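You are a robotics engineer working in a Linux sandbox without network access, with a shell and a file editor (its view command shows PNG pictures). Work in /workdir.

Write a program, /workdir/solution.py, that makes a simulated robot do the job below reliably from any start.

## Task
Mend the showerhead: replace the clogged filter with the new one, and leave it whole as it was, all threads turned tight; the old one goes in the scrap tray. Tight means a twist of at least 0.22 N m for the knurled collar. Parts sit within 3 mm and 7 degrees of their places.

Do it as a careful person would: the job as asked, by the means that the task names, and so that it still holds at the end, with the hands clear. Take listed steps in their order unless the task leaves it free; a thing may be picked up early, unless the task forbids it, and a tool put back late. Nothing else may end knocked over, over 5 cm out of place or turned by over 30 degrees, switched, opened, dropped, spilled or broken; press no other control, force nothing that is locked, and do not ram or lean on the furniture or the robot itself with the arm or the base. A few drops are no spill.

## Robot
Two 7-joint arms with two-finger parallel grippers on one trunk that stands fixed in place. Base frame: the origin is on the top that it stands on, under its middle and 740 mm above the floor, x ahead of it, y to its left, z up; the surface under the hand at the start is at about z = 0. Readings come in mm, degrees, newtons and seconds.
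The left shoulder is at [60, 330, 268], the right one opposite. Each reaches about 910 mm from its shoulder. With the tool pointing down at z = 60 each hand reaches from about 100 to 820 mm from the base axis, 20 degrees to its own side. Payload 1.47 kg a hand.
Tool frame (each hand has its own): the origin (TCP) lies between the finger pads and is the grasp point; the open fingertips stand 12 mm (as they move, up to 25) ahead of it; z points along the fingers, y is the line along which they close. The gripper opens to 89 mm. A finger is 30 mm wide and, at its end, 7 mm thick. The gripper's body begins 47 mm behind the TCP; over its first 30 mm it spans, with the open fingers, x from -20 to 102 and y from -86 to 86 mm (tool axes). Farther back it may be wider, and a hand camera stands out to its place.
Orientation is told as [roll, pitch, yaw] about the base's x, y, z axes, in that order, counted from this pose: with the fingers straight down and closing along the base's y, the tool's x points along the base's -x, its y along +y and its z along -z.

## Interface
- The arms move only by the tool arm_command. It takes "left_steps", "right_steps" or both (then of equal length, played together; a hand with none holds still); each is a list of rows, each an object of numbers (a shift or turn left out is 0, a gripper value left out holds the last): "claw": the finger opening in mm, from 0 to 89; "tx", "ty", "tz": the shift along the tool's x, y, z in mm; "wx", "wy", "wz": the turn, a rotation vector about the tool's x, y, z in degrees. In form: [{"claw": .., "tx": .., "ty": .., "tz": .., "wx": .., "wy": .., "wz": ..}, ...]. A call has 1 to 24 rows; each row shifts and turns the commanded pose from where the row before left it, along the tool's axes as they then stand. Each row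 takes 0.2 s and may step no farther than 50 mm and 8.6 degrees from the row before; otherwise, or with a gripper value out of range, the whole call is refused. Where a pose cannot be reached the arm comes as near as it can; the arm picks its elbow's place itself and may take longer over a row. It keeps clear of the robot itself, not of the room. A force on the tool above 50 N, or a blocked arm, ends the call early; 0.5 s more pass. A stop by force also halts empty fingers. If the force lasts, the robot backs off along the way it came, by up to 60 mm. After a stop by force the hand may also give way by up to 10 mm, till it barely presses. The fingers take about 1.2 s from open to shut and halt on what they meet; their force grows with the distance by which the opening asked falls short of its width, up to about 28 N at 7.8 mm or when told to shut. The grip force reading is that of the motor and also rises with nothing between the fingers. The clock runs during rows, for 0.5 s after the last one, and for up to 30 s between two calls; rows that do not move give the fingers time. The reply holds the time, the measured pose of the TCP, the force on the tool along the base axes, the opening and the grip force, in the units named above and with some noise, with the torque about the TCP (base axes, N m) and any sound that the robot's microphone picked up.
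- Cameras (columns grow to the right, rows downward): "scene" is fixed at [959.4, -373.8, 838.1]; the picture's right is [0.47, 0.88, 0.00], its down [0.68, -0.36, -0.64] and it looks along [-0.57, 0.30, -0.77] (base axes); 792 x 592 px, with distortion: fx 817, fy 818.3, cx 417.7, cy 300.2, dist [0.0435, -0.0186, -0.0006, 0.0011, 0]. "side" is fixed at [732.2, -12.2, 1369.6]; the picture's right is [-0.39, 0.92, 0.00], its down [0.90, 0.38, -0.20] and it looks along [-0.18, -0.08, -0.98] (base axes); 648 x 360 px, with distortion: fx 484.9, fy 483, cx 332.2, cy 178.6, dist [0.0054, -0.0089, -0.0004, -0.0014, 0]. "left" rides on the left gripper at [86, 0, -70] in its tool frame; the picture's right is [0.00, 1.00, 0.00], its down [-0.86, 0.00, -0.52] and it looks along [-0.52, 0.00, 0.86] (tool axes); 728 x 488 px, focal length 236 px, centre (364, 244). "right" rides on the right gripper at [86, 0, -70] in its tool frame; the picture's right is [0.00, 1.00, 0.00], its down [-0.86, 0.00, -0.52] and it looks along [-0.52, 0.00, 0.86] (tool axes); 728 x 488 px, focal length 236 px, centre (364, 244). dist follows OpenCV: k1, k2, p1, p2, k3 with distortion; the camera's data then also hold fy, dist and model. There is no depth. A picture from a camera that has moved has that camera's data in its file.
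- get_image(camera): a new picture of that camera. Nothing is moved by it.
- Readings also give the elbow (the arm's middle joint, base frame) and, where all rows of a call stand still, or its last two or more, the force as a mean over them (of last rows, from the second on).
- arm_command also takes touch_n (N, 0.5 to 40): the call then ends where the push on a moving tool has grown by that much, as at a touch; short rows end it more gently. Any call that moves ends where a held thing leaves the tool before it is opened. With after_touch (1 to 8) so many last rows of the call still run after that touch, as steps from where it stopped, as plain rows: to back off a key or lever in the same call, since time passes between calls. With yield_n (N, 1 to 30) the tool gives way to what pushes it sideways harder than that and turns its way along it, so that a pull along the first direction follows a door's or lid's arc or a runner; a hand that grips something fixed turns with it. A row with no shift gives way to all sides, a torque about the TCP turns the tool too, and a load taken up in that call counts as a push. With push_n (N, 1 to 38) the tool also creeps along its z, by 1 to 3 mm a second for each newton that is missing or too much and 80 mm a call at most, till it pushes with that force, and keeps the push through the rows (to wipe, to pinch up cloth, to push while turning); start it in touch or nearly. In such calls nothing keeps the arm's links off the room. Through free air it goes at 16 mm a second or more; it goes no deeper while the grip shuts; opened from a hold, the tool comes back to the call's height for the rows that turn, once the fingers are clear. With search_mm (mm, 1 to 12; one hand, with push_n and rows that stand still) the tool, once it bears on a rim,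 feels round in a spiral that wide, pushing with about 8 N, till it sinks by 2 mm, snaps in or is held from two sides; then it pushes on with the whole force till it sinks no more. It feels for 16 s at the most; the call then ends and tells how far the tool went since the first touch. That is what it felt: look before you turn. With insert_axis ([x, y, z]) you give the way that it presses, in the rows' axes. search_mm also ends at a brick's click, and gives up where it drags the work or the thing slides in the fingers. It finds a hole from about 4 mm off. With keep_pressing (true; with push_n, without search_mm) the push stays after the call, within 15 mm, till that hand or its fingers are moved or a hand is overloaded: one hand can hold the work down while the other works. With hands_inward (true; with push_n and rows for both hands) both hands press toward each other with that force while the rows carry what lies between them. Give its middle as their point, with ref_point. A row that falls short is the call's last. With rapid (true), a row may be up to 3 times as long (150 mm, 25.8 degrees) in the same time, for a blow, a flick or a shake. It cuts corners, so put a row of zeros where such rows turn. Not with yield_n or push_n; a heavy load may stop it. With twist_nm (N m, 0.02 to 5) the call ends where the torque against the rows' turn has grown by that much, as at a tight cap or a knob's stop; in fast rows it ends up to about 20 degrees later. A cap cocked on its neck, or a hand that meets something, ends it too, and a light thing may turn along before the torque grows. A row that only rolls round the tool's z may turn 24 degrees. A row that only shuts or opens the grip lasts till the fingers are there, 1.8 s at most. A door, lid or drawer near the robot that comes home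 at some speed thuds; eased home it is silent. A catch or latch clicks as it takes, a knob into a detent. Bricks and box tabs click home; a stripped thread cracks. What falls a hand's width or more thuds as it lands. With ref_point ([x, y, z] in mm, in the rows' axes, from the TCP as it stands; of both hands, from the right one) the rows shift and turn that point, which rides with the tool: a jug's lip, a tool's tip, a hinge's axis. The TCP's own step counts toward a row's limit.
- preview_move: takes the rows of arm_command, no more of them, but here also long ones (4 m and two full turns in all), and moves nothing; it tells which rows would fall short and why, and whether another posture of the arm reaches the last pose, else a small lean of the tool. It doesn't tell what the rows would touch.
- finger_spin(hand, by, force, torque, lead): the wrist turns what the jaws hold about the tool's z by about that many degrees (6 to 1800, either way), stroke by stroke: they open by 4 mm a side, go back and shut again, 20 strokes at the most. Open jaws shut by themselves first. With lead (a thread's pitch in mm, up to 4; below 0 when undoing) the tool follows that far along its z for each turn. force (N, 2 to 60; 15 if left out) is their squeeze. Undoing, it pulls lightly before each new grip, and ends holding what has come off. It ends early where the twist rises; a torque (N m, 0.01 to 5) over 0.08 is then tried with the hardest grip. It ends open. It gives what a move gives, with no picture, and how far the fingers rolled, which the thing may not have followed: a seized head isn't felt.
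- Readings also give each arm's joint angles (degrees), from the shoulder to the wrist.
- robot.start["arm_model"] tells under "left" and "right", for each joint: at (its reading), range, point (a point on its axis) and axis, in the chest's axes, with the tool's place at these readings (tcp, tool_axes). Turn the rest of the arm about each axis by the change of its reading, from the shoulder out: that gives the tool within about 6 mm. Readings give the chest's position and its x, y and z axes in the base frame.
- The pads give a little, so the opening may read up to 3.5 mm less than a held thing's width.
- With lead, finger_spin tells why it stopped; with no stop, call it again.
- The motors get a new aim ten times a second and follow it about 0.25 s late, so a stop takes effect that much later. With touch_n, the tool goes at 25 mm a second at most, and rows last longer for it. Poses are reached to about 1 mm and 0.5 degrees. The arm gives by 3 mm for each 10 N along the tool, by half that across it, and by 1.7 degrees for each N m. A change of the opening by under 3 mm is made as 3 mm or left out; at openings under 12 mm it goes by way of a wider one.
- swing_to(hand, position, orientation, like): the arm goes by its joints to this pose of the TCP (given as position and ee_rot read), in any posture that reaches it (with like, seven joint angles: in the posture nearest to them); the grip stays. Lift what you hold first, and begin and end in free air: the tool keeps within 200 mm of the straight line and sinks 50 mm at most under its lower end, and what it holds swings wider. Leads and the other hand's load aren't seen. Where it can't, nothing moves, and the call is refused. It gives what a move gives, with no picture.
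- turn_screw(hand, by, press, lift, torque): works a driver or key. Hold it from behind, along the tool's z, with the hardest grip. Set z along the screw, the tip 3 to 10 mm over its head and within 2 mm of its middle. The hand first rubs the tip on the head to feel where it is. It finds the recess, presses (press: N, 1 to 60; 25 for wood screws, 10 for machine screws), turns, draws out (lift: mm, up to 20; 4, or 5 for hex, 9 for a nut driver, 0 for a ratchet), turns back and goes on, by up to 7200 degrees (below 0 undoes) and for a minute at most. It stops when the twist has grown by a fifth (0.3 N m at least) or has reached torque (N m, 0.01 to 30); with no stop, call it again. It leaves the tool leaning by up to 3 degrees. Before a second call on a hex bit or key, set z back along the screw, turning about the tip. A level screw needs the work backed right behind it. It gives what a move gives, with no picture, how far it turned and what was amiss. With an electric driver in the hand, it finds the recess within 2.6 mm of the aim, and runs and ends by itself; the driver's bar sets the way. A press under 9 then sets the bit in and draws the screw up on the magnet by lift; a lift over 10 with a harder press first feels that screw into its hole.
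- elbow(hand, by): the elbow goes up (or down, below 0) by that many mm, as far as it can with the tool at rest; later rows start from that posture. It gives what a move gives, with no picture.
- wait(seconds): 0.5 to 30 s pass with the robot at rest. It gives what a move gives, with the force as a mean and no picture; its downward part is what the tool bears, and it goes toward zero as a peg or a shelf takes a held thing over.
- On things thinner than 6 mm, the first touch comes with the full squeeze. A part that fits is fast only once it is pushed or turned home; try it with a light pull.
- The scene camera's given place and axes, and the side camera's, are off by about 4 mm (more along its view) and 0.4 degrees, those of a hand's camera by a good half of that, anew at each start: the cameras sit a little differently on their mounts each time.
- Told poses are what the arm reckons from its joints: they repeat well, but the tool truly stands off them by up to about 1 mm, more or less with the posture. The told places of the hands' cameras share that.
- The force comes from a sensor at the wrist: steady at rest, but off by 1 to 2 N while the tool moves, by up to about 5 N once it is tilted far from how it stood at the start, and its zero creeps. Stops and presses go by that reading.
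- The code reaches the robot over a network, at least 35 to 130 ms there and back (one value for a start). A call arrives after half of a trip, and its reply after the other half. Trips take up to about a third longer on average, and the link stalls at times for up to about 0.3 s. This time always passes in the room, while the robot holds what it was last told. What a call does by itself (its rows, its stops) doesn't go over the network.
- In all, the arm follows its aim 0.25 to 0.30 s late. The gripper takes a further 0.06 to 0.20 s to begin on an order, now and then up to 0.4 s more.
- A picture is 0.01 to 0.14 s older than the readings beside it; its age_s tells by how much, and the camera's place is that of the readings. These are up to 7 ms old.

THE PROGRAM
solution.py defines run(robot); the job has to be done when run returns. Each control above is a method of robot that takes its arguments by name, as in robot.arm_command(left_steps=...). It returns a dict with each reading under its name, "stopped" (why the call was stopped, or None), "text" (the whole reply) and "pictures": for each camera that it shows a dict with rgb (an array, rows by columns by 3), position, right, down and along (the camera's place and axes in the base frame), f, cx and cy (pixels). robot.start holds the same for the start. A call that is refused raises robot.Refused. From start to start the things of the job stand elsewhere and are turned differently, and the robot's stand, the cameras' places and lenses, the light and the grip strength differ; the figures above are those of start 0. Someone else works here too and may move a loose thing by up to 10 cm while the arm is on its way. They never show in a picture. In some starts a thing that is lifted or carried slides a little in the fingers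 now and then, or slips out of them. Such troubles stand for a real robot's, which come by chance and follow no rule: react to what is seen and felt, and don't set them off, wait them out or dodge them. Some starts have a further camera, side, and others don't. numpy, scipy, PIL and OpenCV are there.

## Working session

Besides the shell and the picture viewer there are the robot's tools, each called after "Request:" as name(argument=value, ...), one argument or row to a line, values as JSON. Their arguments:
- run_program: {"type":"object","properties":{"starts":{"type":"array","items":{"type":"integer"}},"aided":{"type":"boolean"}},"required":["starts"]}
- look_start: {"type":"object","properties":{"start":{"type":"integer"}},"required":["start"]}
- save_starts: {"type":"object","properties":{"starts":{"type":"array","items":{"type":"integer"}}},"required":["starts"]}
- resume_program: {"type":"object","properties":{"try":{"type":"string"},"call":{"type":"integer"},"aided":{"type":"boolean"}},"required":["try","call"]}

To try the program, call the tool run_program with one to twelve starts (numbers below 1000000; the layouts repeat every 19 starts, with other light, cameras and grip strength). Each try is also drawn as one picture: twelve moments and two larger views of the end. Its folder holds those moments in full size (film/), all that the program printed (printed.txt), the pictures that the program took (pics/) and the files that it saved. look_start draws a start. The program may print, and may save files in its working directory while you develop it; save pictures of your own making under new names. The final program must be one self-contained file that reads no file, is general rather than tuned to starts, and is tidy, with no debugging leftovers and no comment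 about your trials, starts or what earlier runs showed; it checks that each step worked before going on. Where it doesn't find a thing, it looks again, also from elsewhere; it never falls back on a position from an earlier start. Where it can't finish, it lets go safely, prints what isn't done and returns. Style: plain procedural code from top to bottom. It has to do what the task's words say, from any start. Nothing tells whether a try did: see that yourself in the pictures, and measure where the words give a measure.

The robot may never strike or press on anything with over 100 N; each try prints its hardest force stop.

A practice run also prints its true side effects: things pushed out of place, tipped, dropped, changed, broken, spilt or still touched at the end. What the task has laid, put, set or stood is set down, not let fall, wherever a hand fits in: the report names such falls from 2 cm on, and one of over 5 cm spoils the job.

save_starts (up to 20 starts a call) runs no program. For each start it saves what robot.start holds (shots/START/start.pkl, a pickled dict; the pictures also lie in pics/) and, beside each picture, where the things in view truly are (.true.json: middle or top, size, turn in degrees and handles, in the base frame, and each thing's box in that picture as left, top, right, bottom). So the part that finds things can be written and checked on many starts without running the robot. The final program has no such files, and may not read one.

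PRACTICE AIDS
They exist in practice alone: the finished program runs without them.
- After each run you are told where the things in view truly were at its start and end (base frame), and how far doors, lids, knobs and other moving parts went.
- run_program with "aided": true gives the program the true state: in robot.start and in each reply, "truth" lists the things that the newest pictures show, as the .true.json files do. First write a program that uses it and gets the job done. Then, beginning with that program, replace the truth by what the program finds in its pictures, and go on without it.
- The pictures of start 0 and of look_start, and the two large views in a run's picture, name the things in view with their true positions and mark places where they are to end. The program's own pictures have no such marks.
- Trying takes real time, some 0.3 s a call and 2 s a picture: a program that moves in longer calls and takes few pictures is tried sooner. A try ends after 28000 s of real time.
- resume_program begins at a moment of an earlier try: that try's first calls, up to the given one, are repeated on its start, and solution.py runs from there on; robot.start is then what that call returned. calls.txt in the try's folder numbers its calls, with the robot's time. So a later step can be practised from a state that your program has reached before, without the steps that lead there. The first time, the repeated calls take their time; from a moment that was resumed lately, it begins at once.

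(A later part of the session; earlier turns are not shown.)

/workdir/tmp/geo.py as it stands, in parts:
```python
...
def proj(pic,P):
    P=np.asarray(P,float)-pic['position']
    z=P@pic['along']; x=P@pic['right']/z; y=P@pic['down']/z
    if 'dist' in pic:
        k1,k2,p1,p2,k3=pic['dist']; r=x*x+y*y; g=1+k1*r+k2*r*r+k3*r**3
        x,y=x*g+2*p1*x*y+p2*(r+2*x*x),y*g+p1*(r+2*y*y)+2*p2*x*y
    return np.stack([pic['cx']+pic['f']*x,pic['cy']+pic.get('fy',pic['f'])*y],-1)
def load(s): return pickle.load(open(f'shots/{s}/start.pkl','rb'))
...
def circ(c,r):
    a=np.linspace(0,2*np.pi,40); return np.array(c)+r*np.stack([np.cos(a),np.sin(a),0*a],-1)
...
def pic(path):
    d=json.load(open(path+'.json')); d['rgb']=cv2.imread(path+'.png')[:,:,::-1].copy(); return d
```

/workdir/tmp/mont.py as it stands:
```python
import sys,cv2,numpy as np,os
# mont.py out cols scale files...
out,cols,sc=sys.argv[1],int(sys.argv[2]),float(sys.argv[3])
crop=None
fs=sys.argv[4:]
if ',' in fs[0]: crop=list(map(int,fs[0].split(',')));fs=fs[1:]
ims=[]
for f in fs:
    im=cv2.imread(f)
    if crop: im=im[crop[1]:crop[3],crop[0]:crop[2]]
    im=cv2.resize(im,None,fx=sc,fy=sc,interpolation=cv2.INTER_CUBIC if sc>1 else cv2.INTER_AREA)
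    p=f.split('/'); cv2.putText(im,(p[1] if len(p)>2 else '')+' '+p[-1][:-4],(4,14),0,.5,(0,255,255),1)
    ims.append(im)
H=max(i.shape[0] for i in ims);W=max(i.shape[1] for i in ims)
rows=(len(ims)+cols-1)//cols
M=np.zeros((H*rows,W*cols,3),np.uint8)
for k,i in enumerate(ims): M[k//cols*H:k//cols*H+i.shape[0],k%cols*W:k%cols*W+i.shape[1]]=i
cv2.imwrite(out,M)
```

```bash
mkdir -p /workdir/tmp/src; cd /workdir; cat > tmp/src/10_head.py <<'E'
"""Replace the showerhead's clogged filter. Lengths are in mm, angles in degrees, forces in N.

A pose is [x, y, z, roll, pitch, yaw] of the TCP in the base frame; a pitch above zero raises the hand's camera.
"""
from types import SimpleNamespace

import cv2
import numpy as np
from scipy.optimize import least_squares
from scipy.spatial.transform import Rotation

UP = np.array([0.0, 0.0, 1.0])
TOOL_DOWN = np.diag([-1.0, 1.0, -1.0])
SHOULDER = {"left": np.array([60.0, 330.0, 268.0]), "right": np.array([60.0, -330.0, 268.0])}
OTHER = {"left": "right", "right": "left"}

# Maps of the table: corner, cell size and number of cells each way.
CORNER, CELL, CELLS = np.array([-600.0, -1000.0]), 4.0, 500
MARGINS = (3, 10, 22)
BLOCKED = 1000.0

job = SimpleNamespace()


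class Trouble(Exception):
    """A step did not work, and may be tried again."""


class GiveUp(Exception):
    """The job cannot be finished."""


def unit(v):
    return v / np.maximum(np.linalg.norm(v, axis=-1, keepdims=True), 1e-9)


def dot(a, b):
    return (a * b).sum(-1)


def heading(degrees):
    a = np.radians(degrees)
    return np.stack([np.cos(a), np.sin(a), 0 * a], -1)


def angle_between(a, b):
    return np.degrees(np.arccos(np.clip(dot(a, b), -1, 1)))


def turn(yaw):
    return Rotation.from_euler("z", yaw, degrees=True).as_matrix()


def tool_axes(pose):
    return Rotation.from_euler("xyz", np.asarray(pose)[..., 3:], degrees=True).as_matrix() @ TOOL_DOWN


def raised(pose, by):
    return pose + np.array([0, 0, by, 0, 0, 0])


E
cat > tmp/src/20_plan.py <<'E'
# ---------------------------------------------------------------- the robot's shape and the room around it

def fingertip(width):
    """How far the fingertips stand ahead of the TCP at this opening."""
    return np.sqrt(55 ** 2 - (width / 2 - 9) ** 2) - 30


def hand_boxes(width):
    """The hand as boxes (low corner, high corner) in the tool's axes; the fingers come first."""
    half, end = width / 2, fingertip(width)
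    boxes = []
    for ends in ((half, half + 8, end - 18, end), (half, half + 14, end - 45, end - 18)):
        boxes += [((-15, side * ends[0], ends[2]), (15, side * ends[1], ends[3])) for side in (1, -1)]
    links = max(58, half + 42)
    return boxes + [((-18, -links, -90), (18, links, end - 45)), ((-36, -58, -150), (36, 58, -55)),
                    ((30, -16, -110), (104, 16, -58)), ((-60, -22, -125), (-25, 22, -75)),
                    ((-42, -42, -200), (42, 42, -150))]


def box_points(low, high, step=20):
    counts = [int(np.ceil(abs(b - a) / step)) + 1 for a, b in zip(low, high)]
    index = np.indices(counts).reshape(3, -1).T
    last = np.array(counts) - 1
    outside = ((index == 0) | (index == last)).any(1)
    return np.array(low) + index[outside] / last * (np.array(high) - low)


def arm_model(hand, poses):
    """For poses reached with the elbow up: the arm's balls (x, y, z, radius) and its leeway to any limit."""
    axes = tool_axes(poses)
    x, z = axes[..., 0], axes[..., 2]
    centre = poses[:, :3] - 247 * z - SHOULDER[hand]
    wrist = centre
    for _ in range(5):
        out = unit(wrist * [1, 1, 0])
        across = np.cross(UP, out)
        span = np.linalg.norm(wrist, axis=1)
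        fit = np.clip(span, 100, 648)
        upper = np.arctan2(dot(wrist, out), wrist[:, 2]) - np.arccos((fit ** 2 - 34716) / (595.4 * fit))
        fore = upper + np.arccos((fit ** 2 - 211967) / 209104) + np.radians(12.75)
        forearm = np.sin(fore)[:, None] * out + np.cos(fore)[:, None] * UP
        hinge = np.cross(forearm, z)
        bend = np.degrees(np.arctan2(dot(hinge, across), dot(forearm, z)))
        hinge = hinge + 0.05 * across
        offset = unit(np.cross(z, hinge))
        wrist = centre - 76 * offset
    azimuth = np.degrees(np.arctan2(out[:, 1], out[:, 0]))
    leeway = np.min([(640 - span) / 2, (span - 140) / 2, 166 - angle_between(x, offset), 2 * (bend - 4),
                     165 - np.abs(azimuth), 120 - np.degrees(upper), dot(wrist, out) - 100], axis=0)
    elbow = 297.7 * (np.sin(upper)[:, None] * out + np.cos(upper)[:, None] * UP)
    balls = [(elbow * t, 62) for t in (0.3, 0.65, 1)] + [(wrist - forearm * d, 55) for d in (270, 200, 130, 60, 0)]
    balls += [(centre + z * d, r) for d, r in ((0, 55), (80, 52), (155, 72), (220, 62))]
    balls += [(centre + 172 * z + 85 * x, 30)]
    return np.stack([np.c_[p + SHOULDER[hand], np.full(len(p), r)] for p, r in balls], 1), leeway


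def cell_of(points):
    return np.clip(np.rint((np.asarray(points)[..., :2] - CORNER) / CELL).astype(np.int32), 0, CELLS - 1)


def map_at(grid, points):
    cell = cell_of(points)
    return grid[cell[..., 0], cell[..., 1]]


def cell_centres():
    return CORNER + CELL * np.indices((CELLS, CELLS), np.float32).transpose(1, 2, 0)


def grown(grid, by):
    size = 2 * int(np.ceil(by / CELL)) + 1
    return cv2.dilate(grid, cv2.getStructuringElement(cv2.MORPH_ELLIPSE, (size, size)))


def in_axes_of(place, points):
    """Coordinates of points along and across a thing that stands at place = (x, y, yaw)."""
    local = (points[..., :2] - place[:2]) @ turn(place[2])[:2, :2]
    return local[..., 0], local[..., 1]


def stand_heights():
    """Heights of the robot's own mast and columns."""
    x, y = cell_centres().transpose(2, 0, 1)
    heights = 70.0 * (np.hypot(x, y) < 47)
    heights[(x > -108) & (x < 70) & (abs(y) < 29)] = 116
    pole = (x < 22) & (x > -260) & (abs(y) < 23)
    heights[pole] = np.maximum(heights, 116 + (22 - x) / 0.26)[pole]
    for shoulder in SHOULDER.values():
        away = np.hypot(x - shoulder[0], y - shoulder[1])
        heights[(x > -45) & (x < 60) & (abs(y - shoulder[1]) < 30)] = 75
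        heights[away < 65] = np.maximum(heights, 12)[away < 65]
        heights[away < 50] = 200
    return heights.astype(np.float32)


def set_room(heights):
    """Keeps the heights of what stands fixed, grown by each margin."""
    job.room = {m: grown(np.where(heights > 0, heights + m, 0).astype(np.float32), m) for m in MARGINS + (55,)}


def height_map(margin, skip):
    """The room's heights with the showerhead, the tray and the loose parts put in, but for those in skip."""
    posts = [(job.head, 70, 14), (job.head, 29, 112)] if "head" not in skip else []
    for name, part in job.parts.items():
        if part.where in ("table", "tray") and name not in skip:
            posts += [(centre, radius, top) for centre, radius, top in outline_posts(name, part)]
    heights = job.room[margin].copy()
    for centre, radius, top in posts:
        (i, j), n = cell_of(centre), int((radius + margin) / CELL) + 1
        patch = np.s_[max(i - n, 0):i + n + 1, max(j - n, 0):j + n + 1]
        inside = np.linalg.norm(job.cells[patch] - centre[:2], axis=-1) < radius + margin
        heights[patch] = np.maximum(heights[patch], inside * (top + margin))
    if job.tray is not None:
        (i, j), n = cell_of(job.tray), int((85 + margin) / CELL)
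        patch = np.s_[max(i - n, 0):i + n + 1, max(j - n, 0):j + n + 1]
        u, v = in_axes_of(job.tray, job.cells[patch])
        rim = abs(np.maximum(abs(u) - 63, abs(v) - 48)) < 2 + margin
        heights[patch] = np.maximum(heights[patch], rim * (TRAY_RIM + margin))
    return heights


def outline_posts(name, part):
    """Upright cylinders (middle, radius, top) that cover a part however it lies."""
    shape = SHAPES[name]
    upright = abs(part.axis[2])
    lying = np.sqrt(max(0, 1 - upright ** 2))
    top = part.centre[2] + upright * shape.height / 2 + lying * shape.radius
    reach = lying * max(shape.height / 2 - shape.radius / 2, 0) * unit(part.axis * [1, 1, 0])
    return [(part.centre + side * reach, shape.radius + 3 * lying, top) for side in (1, -1)]


def pose_costs(hand, poses, width, skip=(), load=None):
    """0 for poses with plenty of room, more for tight ones, BLOCKED for those that hit something or are out of reach."""
    poses = np.atleast_2d(poses)
    balls, leeway = arm_model(hand, poses)
    costs = np.where(leeway < 0, BLOCKED, np.clip(12 - leeway, 0, None) / 4)
    links = balls[:, 3:9]
    costs[(links[..., 2] < np.maximum(map_at(job.room[55], links), 75)).any(1)] = BLOCKED
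    costs += 3 * (map_at(job.beyond, balls[:, 2:]) > 0).any(1)
    live = np.flatnonzero(costs < BLOCKED)
    boxes = [box_points(*box) for box in hand_boxes(width)] + ([load] if load is not None else [])
    fingers = sum(len(points) for points in boxes[:4])
    points = poses[live, None, :3] + np.vstack(boxes) @ tool_axes(poses[live]).transpose(0, 2, 1)
    cell, z = cell_of(points), points[..., 2]
    costs[live] += BLOCKED * ((z[:, :fingers] < -2).any(1) | (z[:, fingers:] < 5).any(1))
    for margin, cost in zip(MARGINS, (BLOCKED, 4, 1)):
        heights = height_map(margin, skip)[cell[..., 0], cell[..., 1]]
        costs[live] += cost * ((heights > 0) & (z < heights)).any(1)
    return np.minimum(costs, BLOCKED)


def arm_gaps(hand, poses, other_poses):
    """The least distance between this arm at any of the poses and the other arm, for each of its poses."""
    mine = arm_model(hand, np.atleast_2d(poses))[0].reshape(-1, 4)
    others = arm_model(OTHER[hand], np.atleast_2d(other_poses))[0]
    return np.array([(np.linalg.norm(balls[:, None, :3] - mine[:, :3], axis=-1) - balls[:, 3:] - mine[:, 3]).min()
                     for balls in others])


def between(corners, step, degrees):
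    """Poses along straight lines through the corners, the first one left out."""
    poses = []
    for a, b in zip(corners, corners[1:]):
        count = int(np.ceil(max(np.linalg.norm((b - a)[:3]) / step, np.linalg.norm((b - a)[3:]) / degrees, 1)))
        poses += [a + (b - a) * (i + 1) / count for i in range(count)]
    return np.array(poses)


def plan_routes(hand, goal, width, skip=(), load=None, mind_other=False):
    """Clear ways from where the hand is to the goal, as lists of corner poses, the best first."""
    start = job.aim[hand]
    found = []
    for spread in (0, 120, 260, 400):
        routes = []
        for wrap in (-360, 0, 360):
            end = goal + [0, 0, 0, 0, 0, wrap + 360 * np.round((start[5] - goal[5]) / 360)]
            if abs(end[5] - start[5]) > 420:
                continue
            top = max(start[2], end[2])
            for lift in (0, 30, 70, 130, 200, 300) * (4 if spread else 1):
                a, b = raised(start, top + lift - start[2]), raised(end, top + lift - end[2])
                via = (a + b) / 2 + np.r_[job.dice.uniform(-spread, spread, 2), 0, 0, 0, 0]
                via[3:5] *= job.dice.integers(2)
                via[5] += job.dice.uniform(-0.5, 0.5) * (abs(b[5] - a[5]) + spread / 3)
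                routes.append([start, a, via, b, end] if spread else [start, a, b, end])
        samples = [between(route, 15, 8) for route in routes]
        reachable = [i for i, s in enumerate(samples) if (arm_model(hand, s[len(s) // 6:])[1] >= 0).all()]
        for i in reachable:
            costs = pose_costs(hand, samples[i], width, skip, load)
            leaving = np.argmax(costs < BLOCKED)
            if leaving > 6 or (costs[leaving:] >= BLOCKED).any():
                continue
            if mind_other and arm_gaps(OTHER[hand], job.aim[OTHER[hand]], samples[i][3:]).min(initial=99) < 10:
                continue
            found.append((len(costs) + 2 * costs[leaving:].sum() + 20 * leaving, costs[leaving:].max(), routes[i]))
        found.sort(key=lambda item: item[0])
        if found and (found[0][1] < 4 or spread):
            break
    return [route for _, _, route in found]


E
cat > tmp/t_kin.py <<'E'
import sys,re,glob,numpy as np
exec(open('tmp/src/10_head.py').read()+open('tmp/src/20_plan.py').read())
import pickle
rows=[]
for f in glob.glob('runs/00[78]*/printed.txt'):
    for l in open(f):
        m=re.search(r' p (\[.*?\]) rot (\[.*?\]).* j (\[.*?\])',l)
        if m: rows.append(sum([eval(x) for x in m.groups()],[]))
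A=np.array(rows); A=A[abs(A[:,8])<18]
b,lee=arm_model('right',A[:,:6])
for i in range(0,len(A),15): print(A[i].round(), b[i,2].round(), b[i,7].round(), lee[i].round())
print([round(fingertip(w),1) for w in (89,58,44,36,0)])
for r in (190,200,210,220,700,710,720,730):
    print(r,[arm_model('right',np.array([[60+r,-330,z,0,0,180.]]))[1].round(1)[0] for z in (25,62,110,160,300,400)])
E
python3 tmp/t_kin.py
```

```text
[399. -75. 160.  -0.   0. -45.  28.  -4.   9. 133.   1.  51. -99.] [  88. -309.  564.   62.] [ 339. -121.  407.   55.] 68.0
[400. -75. 140.  -0.   0. -45.  30.  -1.   7. 134.   0.  47. -98.] [  96. -303.  562.   62.] [ 340. -120.  387.   55.] 68.0
[ 491. -206.  161.    0.    0.  -45.   19.    1.   -3.  128.    0.   52.
 -119.] [ 114. -314.  560.   62.] [ 418. -227.  408.   55.] 47.0
[ 398.  -76.   97.    0.   -0. -125.   28.    3.    8.  137.   -1.   40.
  -18.] [ 115. -289.  558.   62.] [ 338. -121.  344.   55.] 72.0
[ 409.  -76.  110.    0.   -1.   -5.   19.    2.   17.  136.   -2.   41.
 -137.] [ 112. -292.  559.   62.] [ 343. -122.  356.   55.] 28.0
[ 400.  -75.   96.   -0.    0. -125.   42.    4.   -6.  137.    1.   40.
  -20.] [ 117. -287.  557.   62.] [ 340. -121.  343.   55.] 71.0
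[ 400.  -75.   98.    0.    0. -124.   32.    3.    5.  137.   -1.   39.
  -18.] [ 114. -289.  558.   62.] [ 337. -122.  345.   55.] 71.0
[ 400.  -76.  109.    0.    0.   -5.   22.    2.   14.  136.   -0.   42.
 -138.] [ 110. -292.  559.   62.] [ 340. -121.  356.   55.] 27.0
[ 401. -235.   36.    0.   -0.  -45.   11.    2.    4.  153.   -0.   25.
 -119.] [ 119. -314.  559.   62.] [ 327. -255.  282.   55.] 42.0
[400. -74. 107.  -0.   0. -45.  22.   3.  15. 136.  -1.  42. -97.] [ 112. -291.  559.   62.] [ 340. -119.  354.   55.] 68.0
[269. -78.  63.  -0.   0. -45.  34.  -8.  17. 157.   5.  31. -88.] [  67. -321.  565.   62.] [ 221. -135.  310.   55.] 54.0
[np.float64(12.0), np.float64(21.2), np.float64(23.4), np.float64(24.3), np.float64(24.3)]
190 [np.float64(-13.0), np.float64(-9.4), np.float64(2.3), np.float64(14.0), np.float64(14.0), np.float64(14.0)]
200 [np.float64(-8.0), np.float64(-4.7), np.float64(6.3), np.float64(23.1), np.float64(24.0), np.float64(24.0)]
210 [np.float64(-3.0), np.float64(0.1), np.float64(10.4), np.float64(26.5), np.float64(34.0), np.float64(34.0)]
220 [np.float64(2.0), np.float64(4.9), np.float64(14.6), np.float64(30.1), np.float64(44.0), np.float64(44.0)]
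700 [np.float64(8.0), np.float64(7.3), np.float64(4.8), np.float64(0.4), np.float64(-21.8), np.float64(-45.0)]
710 [np.float64(3.0), np.float64(2.3), np.float64(-0.1), np.float64(-4.5), np.float64(-26.3), np.float64(-49.3)]
720 [np.float64(-2.0), np.float64(-2.7), np.float64(-5.1), np.float64(-9.4), np.float64(-30.9), np.float64(-53.6)]
730 [np.float64(-7.0), np.float64(-7.6), np.float64(-10.0), np.float64(-14.3), np.float64(-35.5), np.float64(-57.9)]
```

```bash
cd /workdir; cat > tmp/t_col.py <<'E'
import sys; sys.path.insert(0,'tmp')
from geo import *
from scipy.spatial.transform import Rotation as Rot
def chroma(rgb):
    L=np.log(cv2.GaussianBlur(rgb.astype(np.float32),(0,0),1.0)+8)
    return np.stack([L[...,0]-L[...,1],L[...,2]-L[...,1],L[...,1]],-1)
def table(c):
    v=c[::4,::4].reshape(-1,3); g=v[(v[:,0]<-.15)&(v[:,1]<-.03)&(v[:,0]>-.9)]
    m=np.median(g,0)
    for _ in range(3):
        k=np.linalg.norm(v[:,:2]-m[:2],axis=1)<.1; m=np.median(v[k],0)
    return m,k.mean(),v[k].std(0)
out={}
for s in range(19):
    d=load(s)
    for cam,p in d['pictures'].items():
        T={x['name']:x for x in json.load(open(f'shots/{s}/pics/000_{cam}.true.json'))['things']}
        c=chroma(p['rgb']); m,fr,sd=table(c)
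        if s<19 and cam in('scene','right'): print(s,cam,m.round(2),round(fr,2),sd.round(3))
        def samp(n,P):
            uv=np.rint(proj(p,P)).astype(int); ok=(uv>=0).all(1)&(uv[:,0]<c.shape[1])&(uv[:,1]<c.shape[0])
            if ok.sum()>len(P)//2: out.setdefault(n,[]).append(np.median(c[uv[ok,1],uv[ok,0]],0)-m)
        if 'spray face' in T:
            h=np.array(T['spray face']['centre'])*[1,1,0]
            samp('face',circ(h+[0,0,111],14)); samp('wood',circ(h+[0,0,10],43))
        if 'new filter' in T: samp('blue',circ(np.array(T['new filter']['centre'])+[0,0,23],10))
        if 'scrap tray' in T: samp('red',circ(np.array(T['scrap tray']['top']),30))
        if 'leaflet' in T and cam=='scene':
            t=T['leaflet'];R=Rot.from_euler('z',t['yaw'],degrees=True).as_matrix(); o=np.array(t['centre'])*[1,1,0]
            g=np.random.rand(200,2); samp('cream',np.c_[g[:,0]*400-200,-96+g[:,1]*153,g[:,1]*265]@R.T+o)
for k,v in out.items():
    v=np.array(v); print(k,len(v)); print(np.percentile(v,[0,10,50,90,100],axis=0).round(2).T)
for f,pts in (('runs/007_start0/pics/114_right',{'disc':(0,0,106,16.5)}),('runs/007_start0/pics/118_right',{'disc':(0,0,106,16.5)}),('runs/007_start0/pics/131_right',{'brown':(0,0,97,12)}),('runs/007_start0/pics/135_right',{'brown':(0,0,97,12)})):
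    p=pic(f); c=chroma(p['rgb']); m,_,_=table(c)
    for n,(x,y,z,r) in pts.items():
        uv=np.rint(proj(p,circ([400,-75,z],r))).astype(int); print(n,(np.median(c[uv[:,1],uv[:,0]],0)-m).round(2))
E
python3 tmp/t_col.py; python3 tmp/mont.py tmp/m0.png 4 1 164,130,564,488 $(ls runs/007_start0/pics/*right.png | tail -n +17 | head -12)
```

```text
0 scene [-0.27 -0.19  4.61] 0.47 [0.028 0.016 0.16 ]
0 right [-0.24 -0.18  4.54] 0.3 [0.025 0.013 0.14 ]
1 scene [-0.22 -0.2   4.68] 0.35 [0.022 0.015 0.184]Traceback (most recent call last):
  File "/workdir/tmp/t_col.py", line 27, in <module>
    if 'scrap tray' in T: samp('red',circ(np.array(T['scrap tray']['top']),30))
                                                   ~~~~~~~~~~~~~~~^^^^^^^
KeyError: 'top'
```

View /workdir/tmp/m0.png

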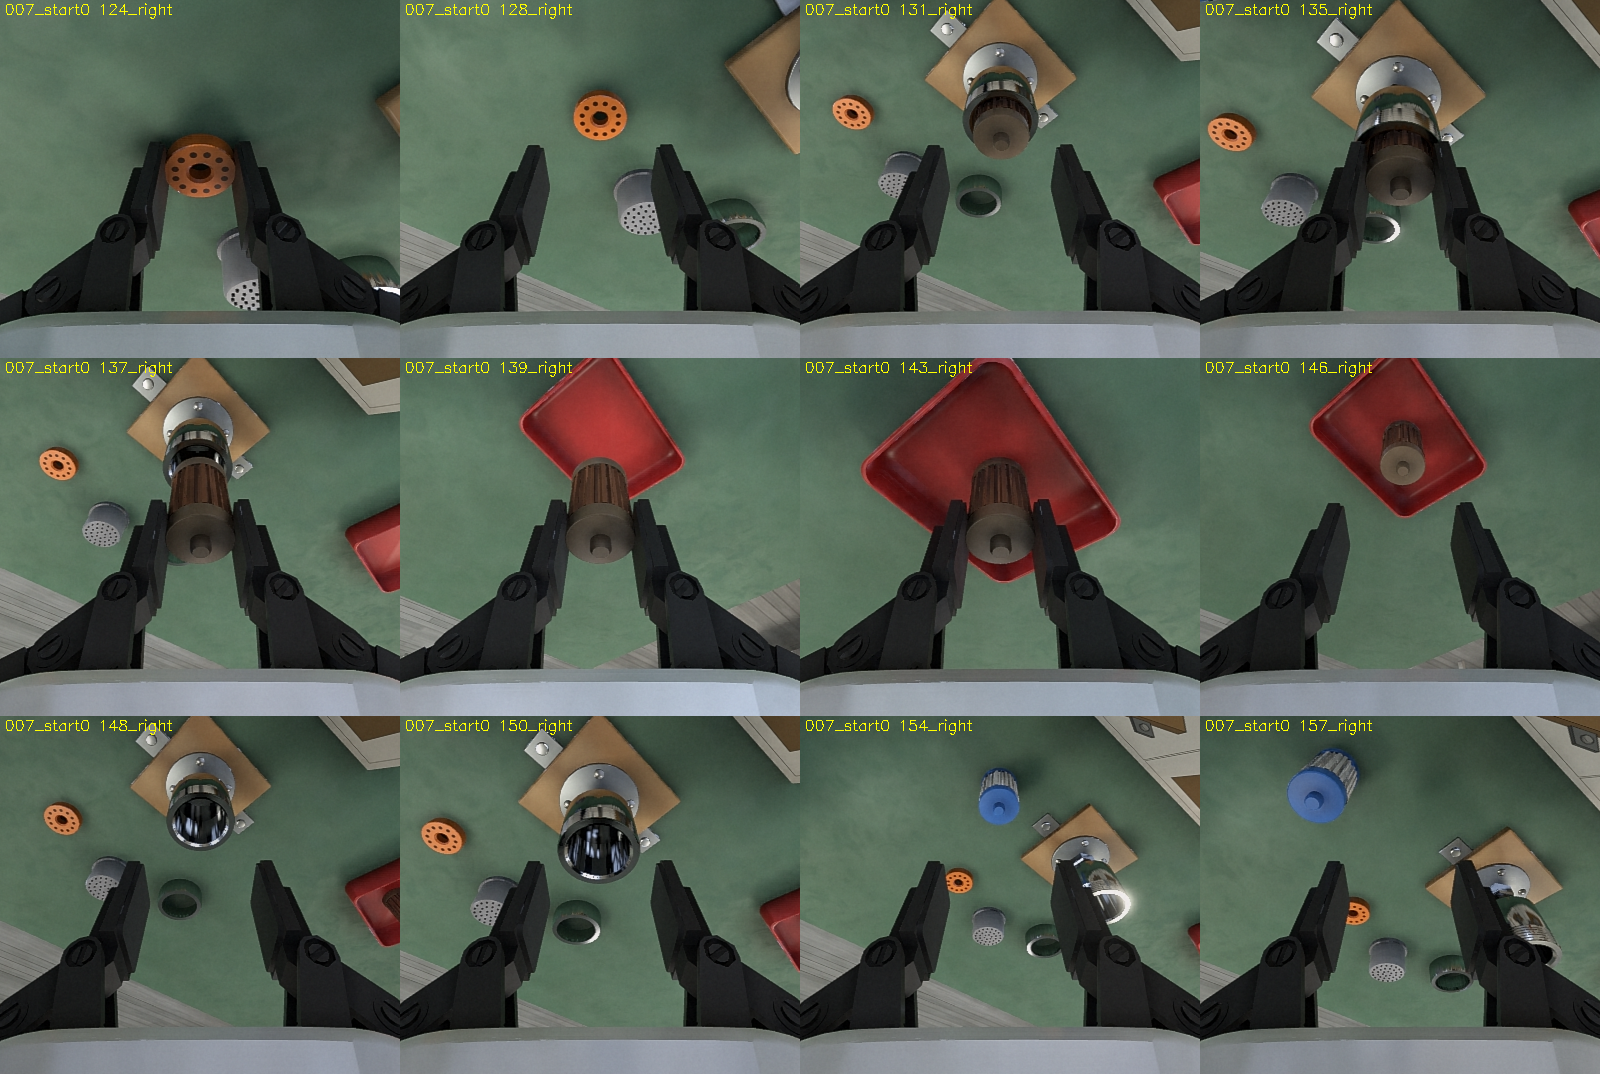

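```bash
cd /workdir; grep -ho '{"name": "scrap tray"[^}]*}' shots/*/pics/*.true.json | sort | uniq | head -50 | cut -c1-200 | awk 'NR%4==0'; sed -i "s/np.array(T\['scrap tray'\]\['top'\])/np.array(T['scrap tray'].get('top',T['scrap tray'].get('centre')))/" tmp/t_col.py; python3 tmp/t_col.py
```

```text
{"name": "scrap tray", "centre": [132.0, 78.0, 14.0], "size": [130.0, 100.0, 28.0], "yaw": -137.0, "tilt": 0, "foot_top_z": [0.0, 28.0]}
{"name": "scrap tray", "centre": [143.0, -60.0, 14.0], "size": [130.0, 100.0, 28.0], "yaw": -72.0, "tilt": 0, "foot_top_z": [0.0, 28.0], "box": [354, 218, 401, 259]}
{"name": "scrap tray", "centre": [156.0, -106.0, 14.0], "size": [130.0, 100.0, 28.0], "yaw": -72.0, "tilt": 0, "foot_top_z": [0.0, 28.0]}
{"name": "scrap tray", "centre": [172.0, -130.0, 14.0], "size": [130.0, 100.0, 28.0], "yaw": -58.0, "tilt": 0, "foot_top_z": [0.0, 28.0], "box": [462, 283, 549, 376]}
{"name": "scrap tray", "centre": [191.0, -160.0, 14.0], "size": [130.0, 100.0, 28.0], "yaw": -115.0, "tilt": 0, "foot_top_z": [0.0, 28.0], "box": [481, 438, 605, 555]}
{"name": "scrap tray", "centre": [196.0, 97.0, 14.0], "size": [130.0, 100.0, 28.0], "yaw": 86.0, "tilt": 0, "foot_top_z": [0.0, 28.0]}
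{"name": "scrap tray", "centre": [237.0, -547.0, 14.0], "size": [130.0, 100.0, 28.0], "yaw": -103.0, "tilt": 0, "foot_top_z": [0.0, 28.0], "box": [545, 460, 676, 580]}
{"name": "scrap tray", "centre": [254.0, -310.0, 14.0], "size": [130.0, 100.0, 28.0], "yaw": -88.0, "tilt": 0, "foot_top_z": [0.0, 28.0], "box": [421, 182, 498, 253]}
{"name": "scrap tray", "centre": [257.0, -485.0, 14.0], "size": [130.0, 100.0, 28.0], "yaw": -116.0, "tilt": 0, "foot_top_z": [0.0, 28.0]}
{"name": "scrap tray", "centre": [649.0, -135.0, 14.0], "size": [130.0, 100.0, 28.0], "yaw": -5.0, "tilt": 0, "foot_top_z": [0.0, 28.0], "box": [540, 448, 669, 577]}
{"name": "scrap tray", "centre": [697.0, 47.0, 14.0], "size": [130.0, 100.0, 28.0], "yaw": -12.0, "tilt": 0, "foot_top_z": [0.0, 28.0], "box": [616, 413, 741, 508]}
{"name": "scrap tray", "centre": [88.0, -162.0, 14.0], "size": [130.0, 100.0, 28.0], "yaw": -123.0, "tilt": 0, "foot_top_z": [0.0, 28.0]}
0 scene [-0.27 -0.19  4.61] 0.47 [0.028 0.016 0.16 ]
0 right [-0.24 -0.18  4.54] 0.3 [0.025 0.013 0.14 ]
1 scene [-0.22 -0.2   4.68] 0.35 [0.022 0.015 0.184]
1 right [-0.24 -0.19  4.78] 0.49 [0.023 0.015 0.17 ]
2 scene [-0.22 -0.21  4.65] 0.4 [0.02  0.014 0.154]
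2 right [-0.18 -0.2   4.48] 0.34 [0.023 0.014 0.129]
3 scene [-0.22 -0.22  4.68] 0.4 [0.026 0.032 0.178]
3 right [-0.21 -0.22  4.7 ] 0.37 [0.03  0.029 0.136]
4 scene [-0.25 -0.16  4.84] 0.28 [0.029 0.024 0.169]
4 right [-0.24 -0.18  4.84] 0.42 [0.023 0.026 0.117]
5 scene [-0.25 -0.14  4.72] 0.37 [0.028 0.02  0.282]
5 right [-0.24 -0.16  4.7 ] 0.44 [0.029 0.017 0.147]
6 scene [-0.24 -0.22  4.72] 0.32 [0.026 0.021 0.225]
6 right [-0.26 -0.2   4.74] 0.43 [0.021 0.024 0.148]
7 scene [-0.17 -0.31  4.69] 0.44 [0.021 0.013 0.204]
7 right [-0.15 -0.31  4.74] 0.29 [0.021 0.015 0.177]
8 scene [-0.19 -0.2   5.  ] 0.27 [0.028 0.024 0.27 ]
8 right [-0.22 -0.21  4.93] 0.31 [0.02  0.013 0.13 ]
9 scene [-0.27 -0.21  4.62] 0.33 [0.025 0.019 0.29 ]
9 right [-0.25 -0.18  4.68] 0.36 [0.025 0.022 0.268]
10 scene [-0.32 -0.12  4.84] 0.35 [0.023 0.015 0.205]
10 right [-0.26 -0.14  4.87] 0.26 [0.021 0.016 0.166]
11 scene [-0.21 -0.24  4.66] 0.31 [0.023 0.021 0.223]
11 right [-0.22 -0.24  4.7 ] 0.41 [0.022 0.017 0.127]
12 scene [-0.23 -0.25  4.82] 0.36 [0.021 0.023 0.195]
12 right [-0.24 -0.24  4.79] 0.39 [0.029 0.025 0.226]
13 scene [-0.24 -0.23  4.63] 0.46 [0.023 0.012 0.132]
13 right [-0.24 -0.25  4.65] 0.34 [0.025 0.011 0.138]
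14 scene [-0.21 -0.2   4.73] 0.43 [0.025 0.016 0.171]
14 right [-0.22 -0.22  4.77] 0.44 [0.029 0.018 0.149]
15 scene [-0.25 -0.22  4.6 ] 0.29 [0.023 0.03  0.21 ]
15 right [-0.26 -0.21  4.63] 0.39 [0.022 0.024 0.179]
16 scene [-0.27 -0.14  4.75] 0.4 [0.019 0.013 0.17 ]
16 right [-0.27 -0.15  4.72] 0.33 [0.026 0.012 0.176]
17 scene [-0.24 -0.18  4.64] 0.35 [0.032 0.034 0.169]
17 right [-0.25 -0.21  4.79] 0.41 [0.028 0.032 0.11 ]
18 scene [-0.19 -0.27  4.75] 0.34 [0.024 0.014 0.193]
18 right [-0.17 -0.28  4.78] 0.28 [0.017 0.014 0.143]
face 66
[[ 0.03  0.2   0.23  0.24  0.25]
 [ 0.06  0.17  0.19  0.21  0.27]
 [-0.24 -0.1   0.1   0.21  0.42]]
wood 69
[[ 0.23  0.4   0.44  0.46  0.48]
 [-0.19 -0.17 -0.13 -0.05  0.01]
 [-0.3  -0.16 -0.03  0.12  0.27]]
blue 58
[[-0.28 -0.27 -0.21 -0.09  0.01]
 [ 0.12  0.48  0.62  0.65  0.73]
 [-0.65 -0.32 -0.04  0.11  0.2 ]]
red 61
[[ 0.22  0.76  1.25  1.32  1.4 ]
 [ 0.05  0.11  0.13  0.17  0.25]
 [-1.28 -0.9  -0.66 -0.32  0.54]]
cream 18
[[0.26 0.26 0.28 0.29 0.29]
 [0.06 0.08 0.1  0.12 0.13]
 [0.21 0.29 0.44 0.5  0.52]]
disc [ 0.74 -0.33 -0.17]
disc [ 0.67 -0.2  -0.47]
brown [ 0.35 -0.01 -0.37]
brown [ 0.31  0.06 -0.69]
```

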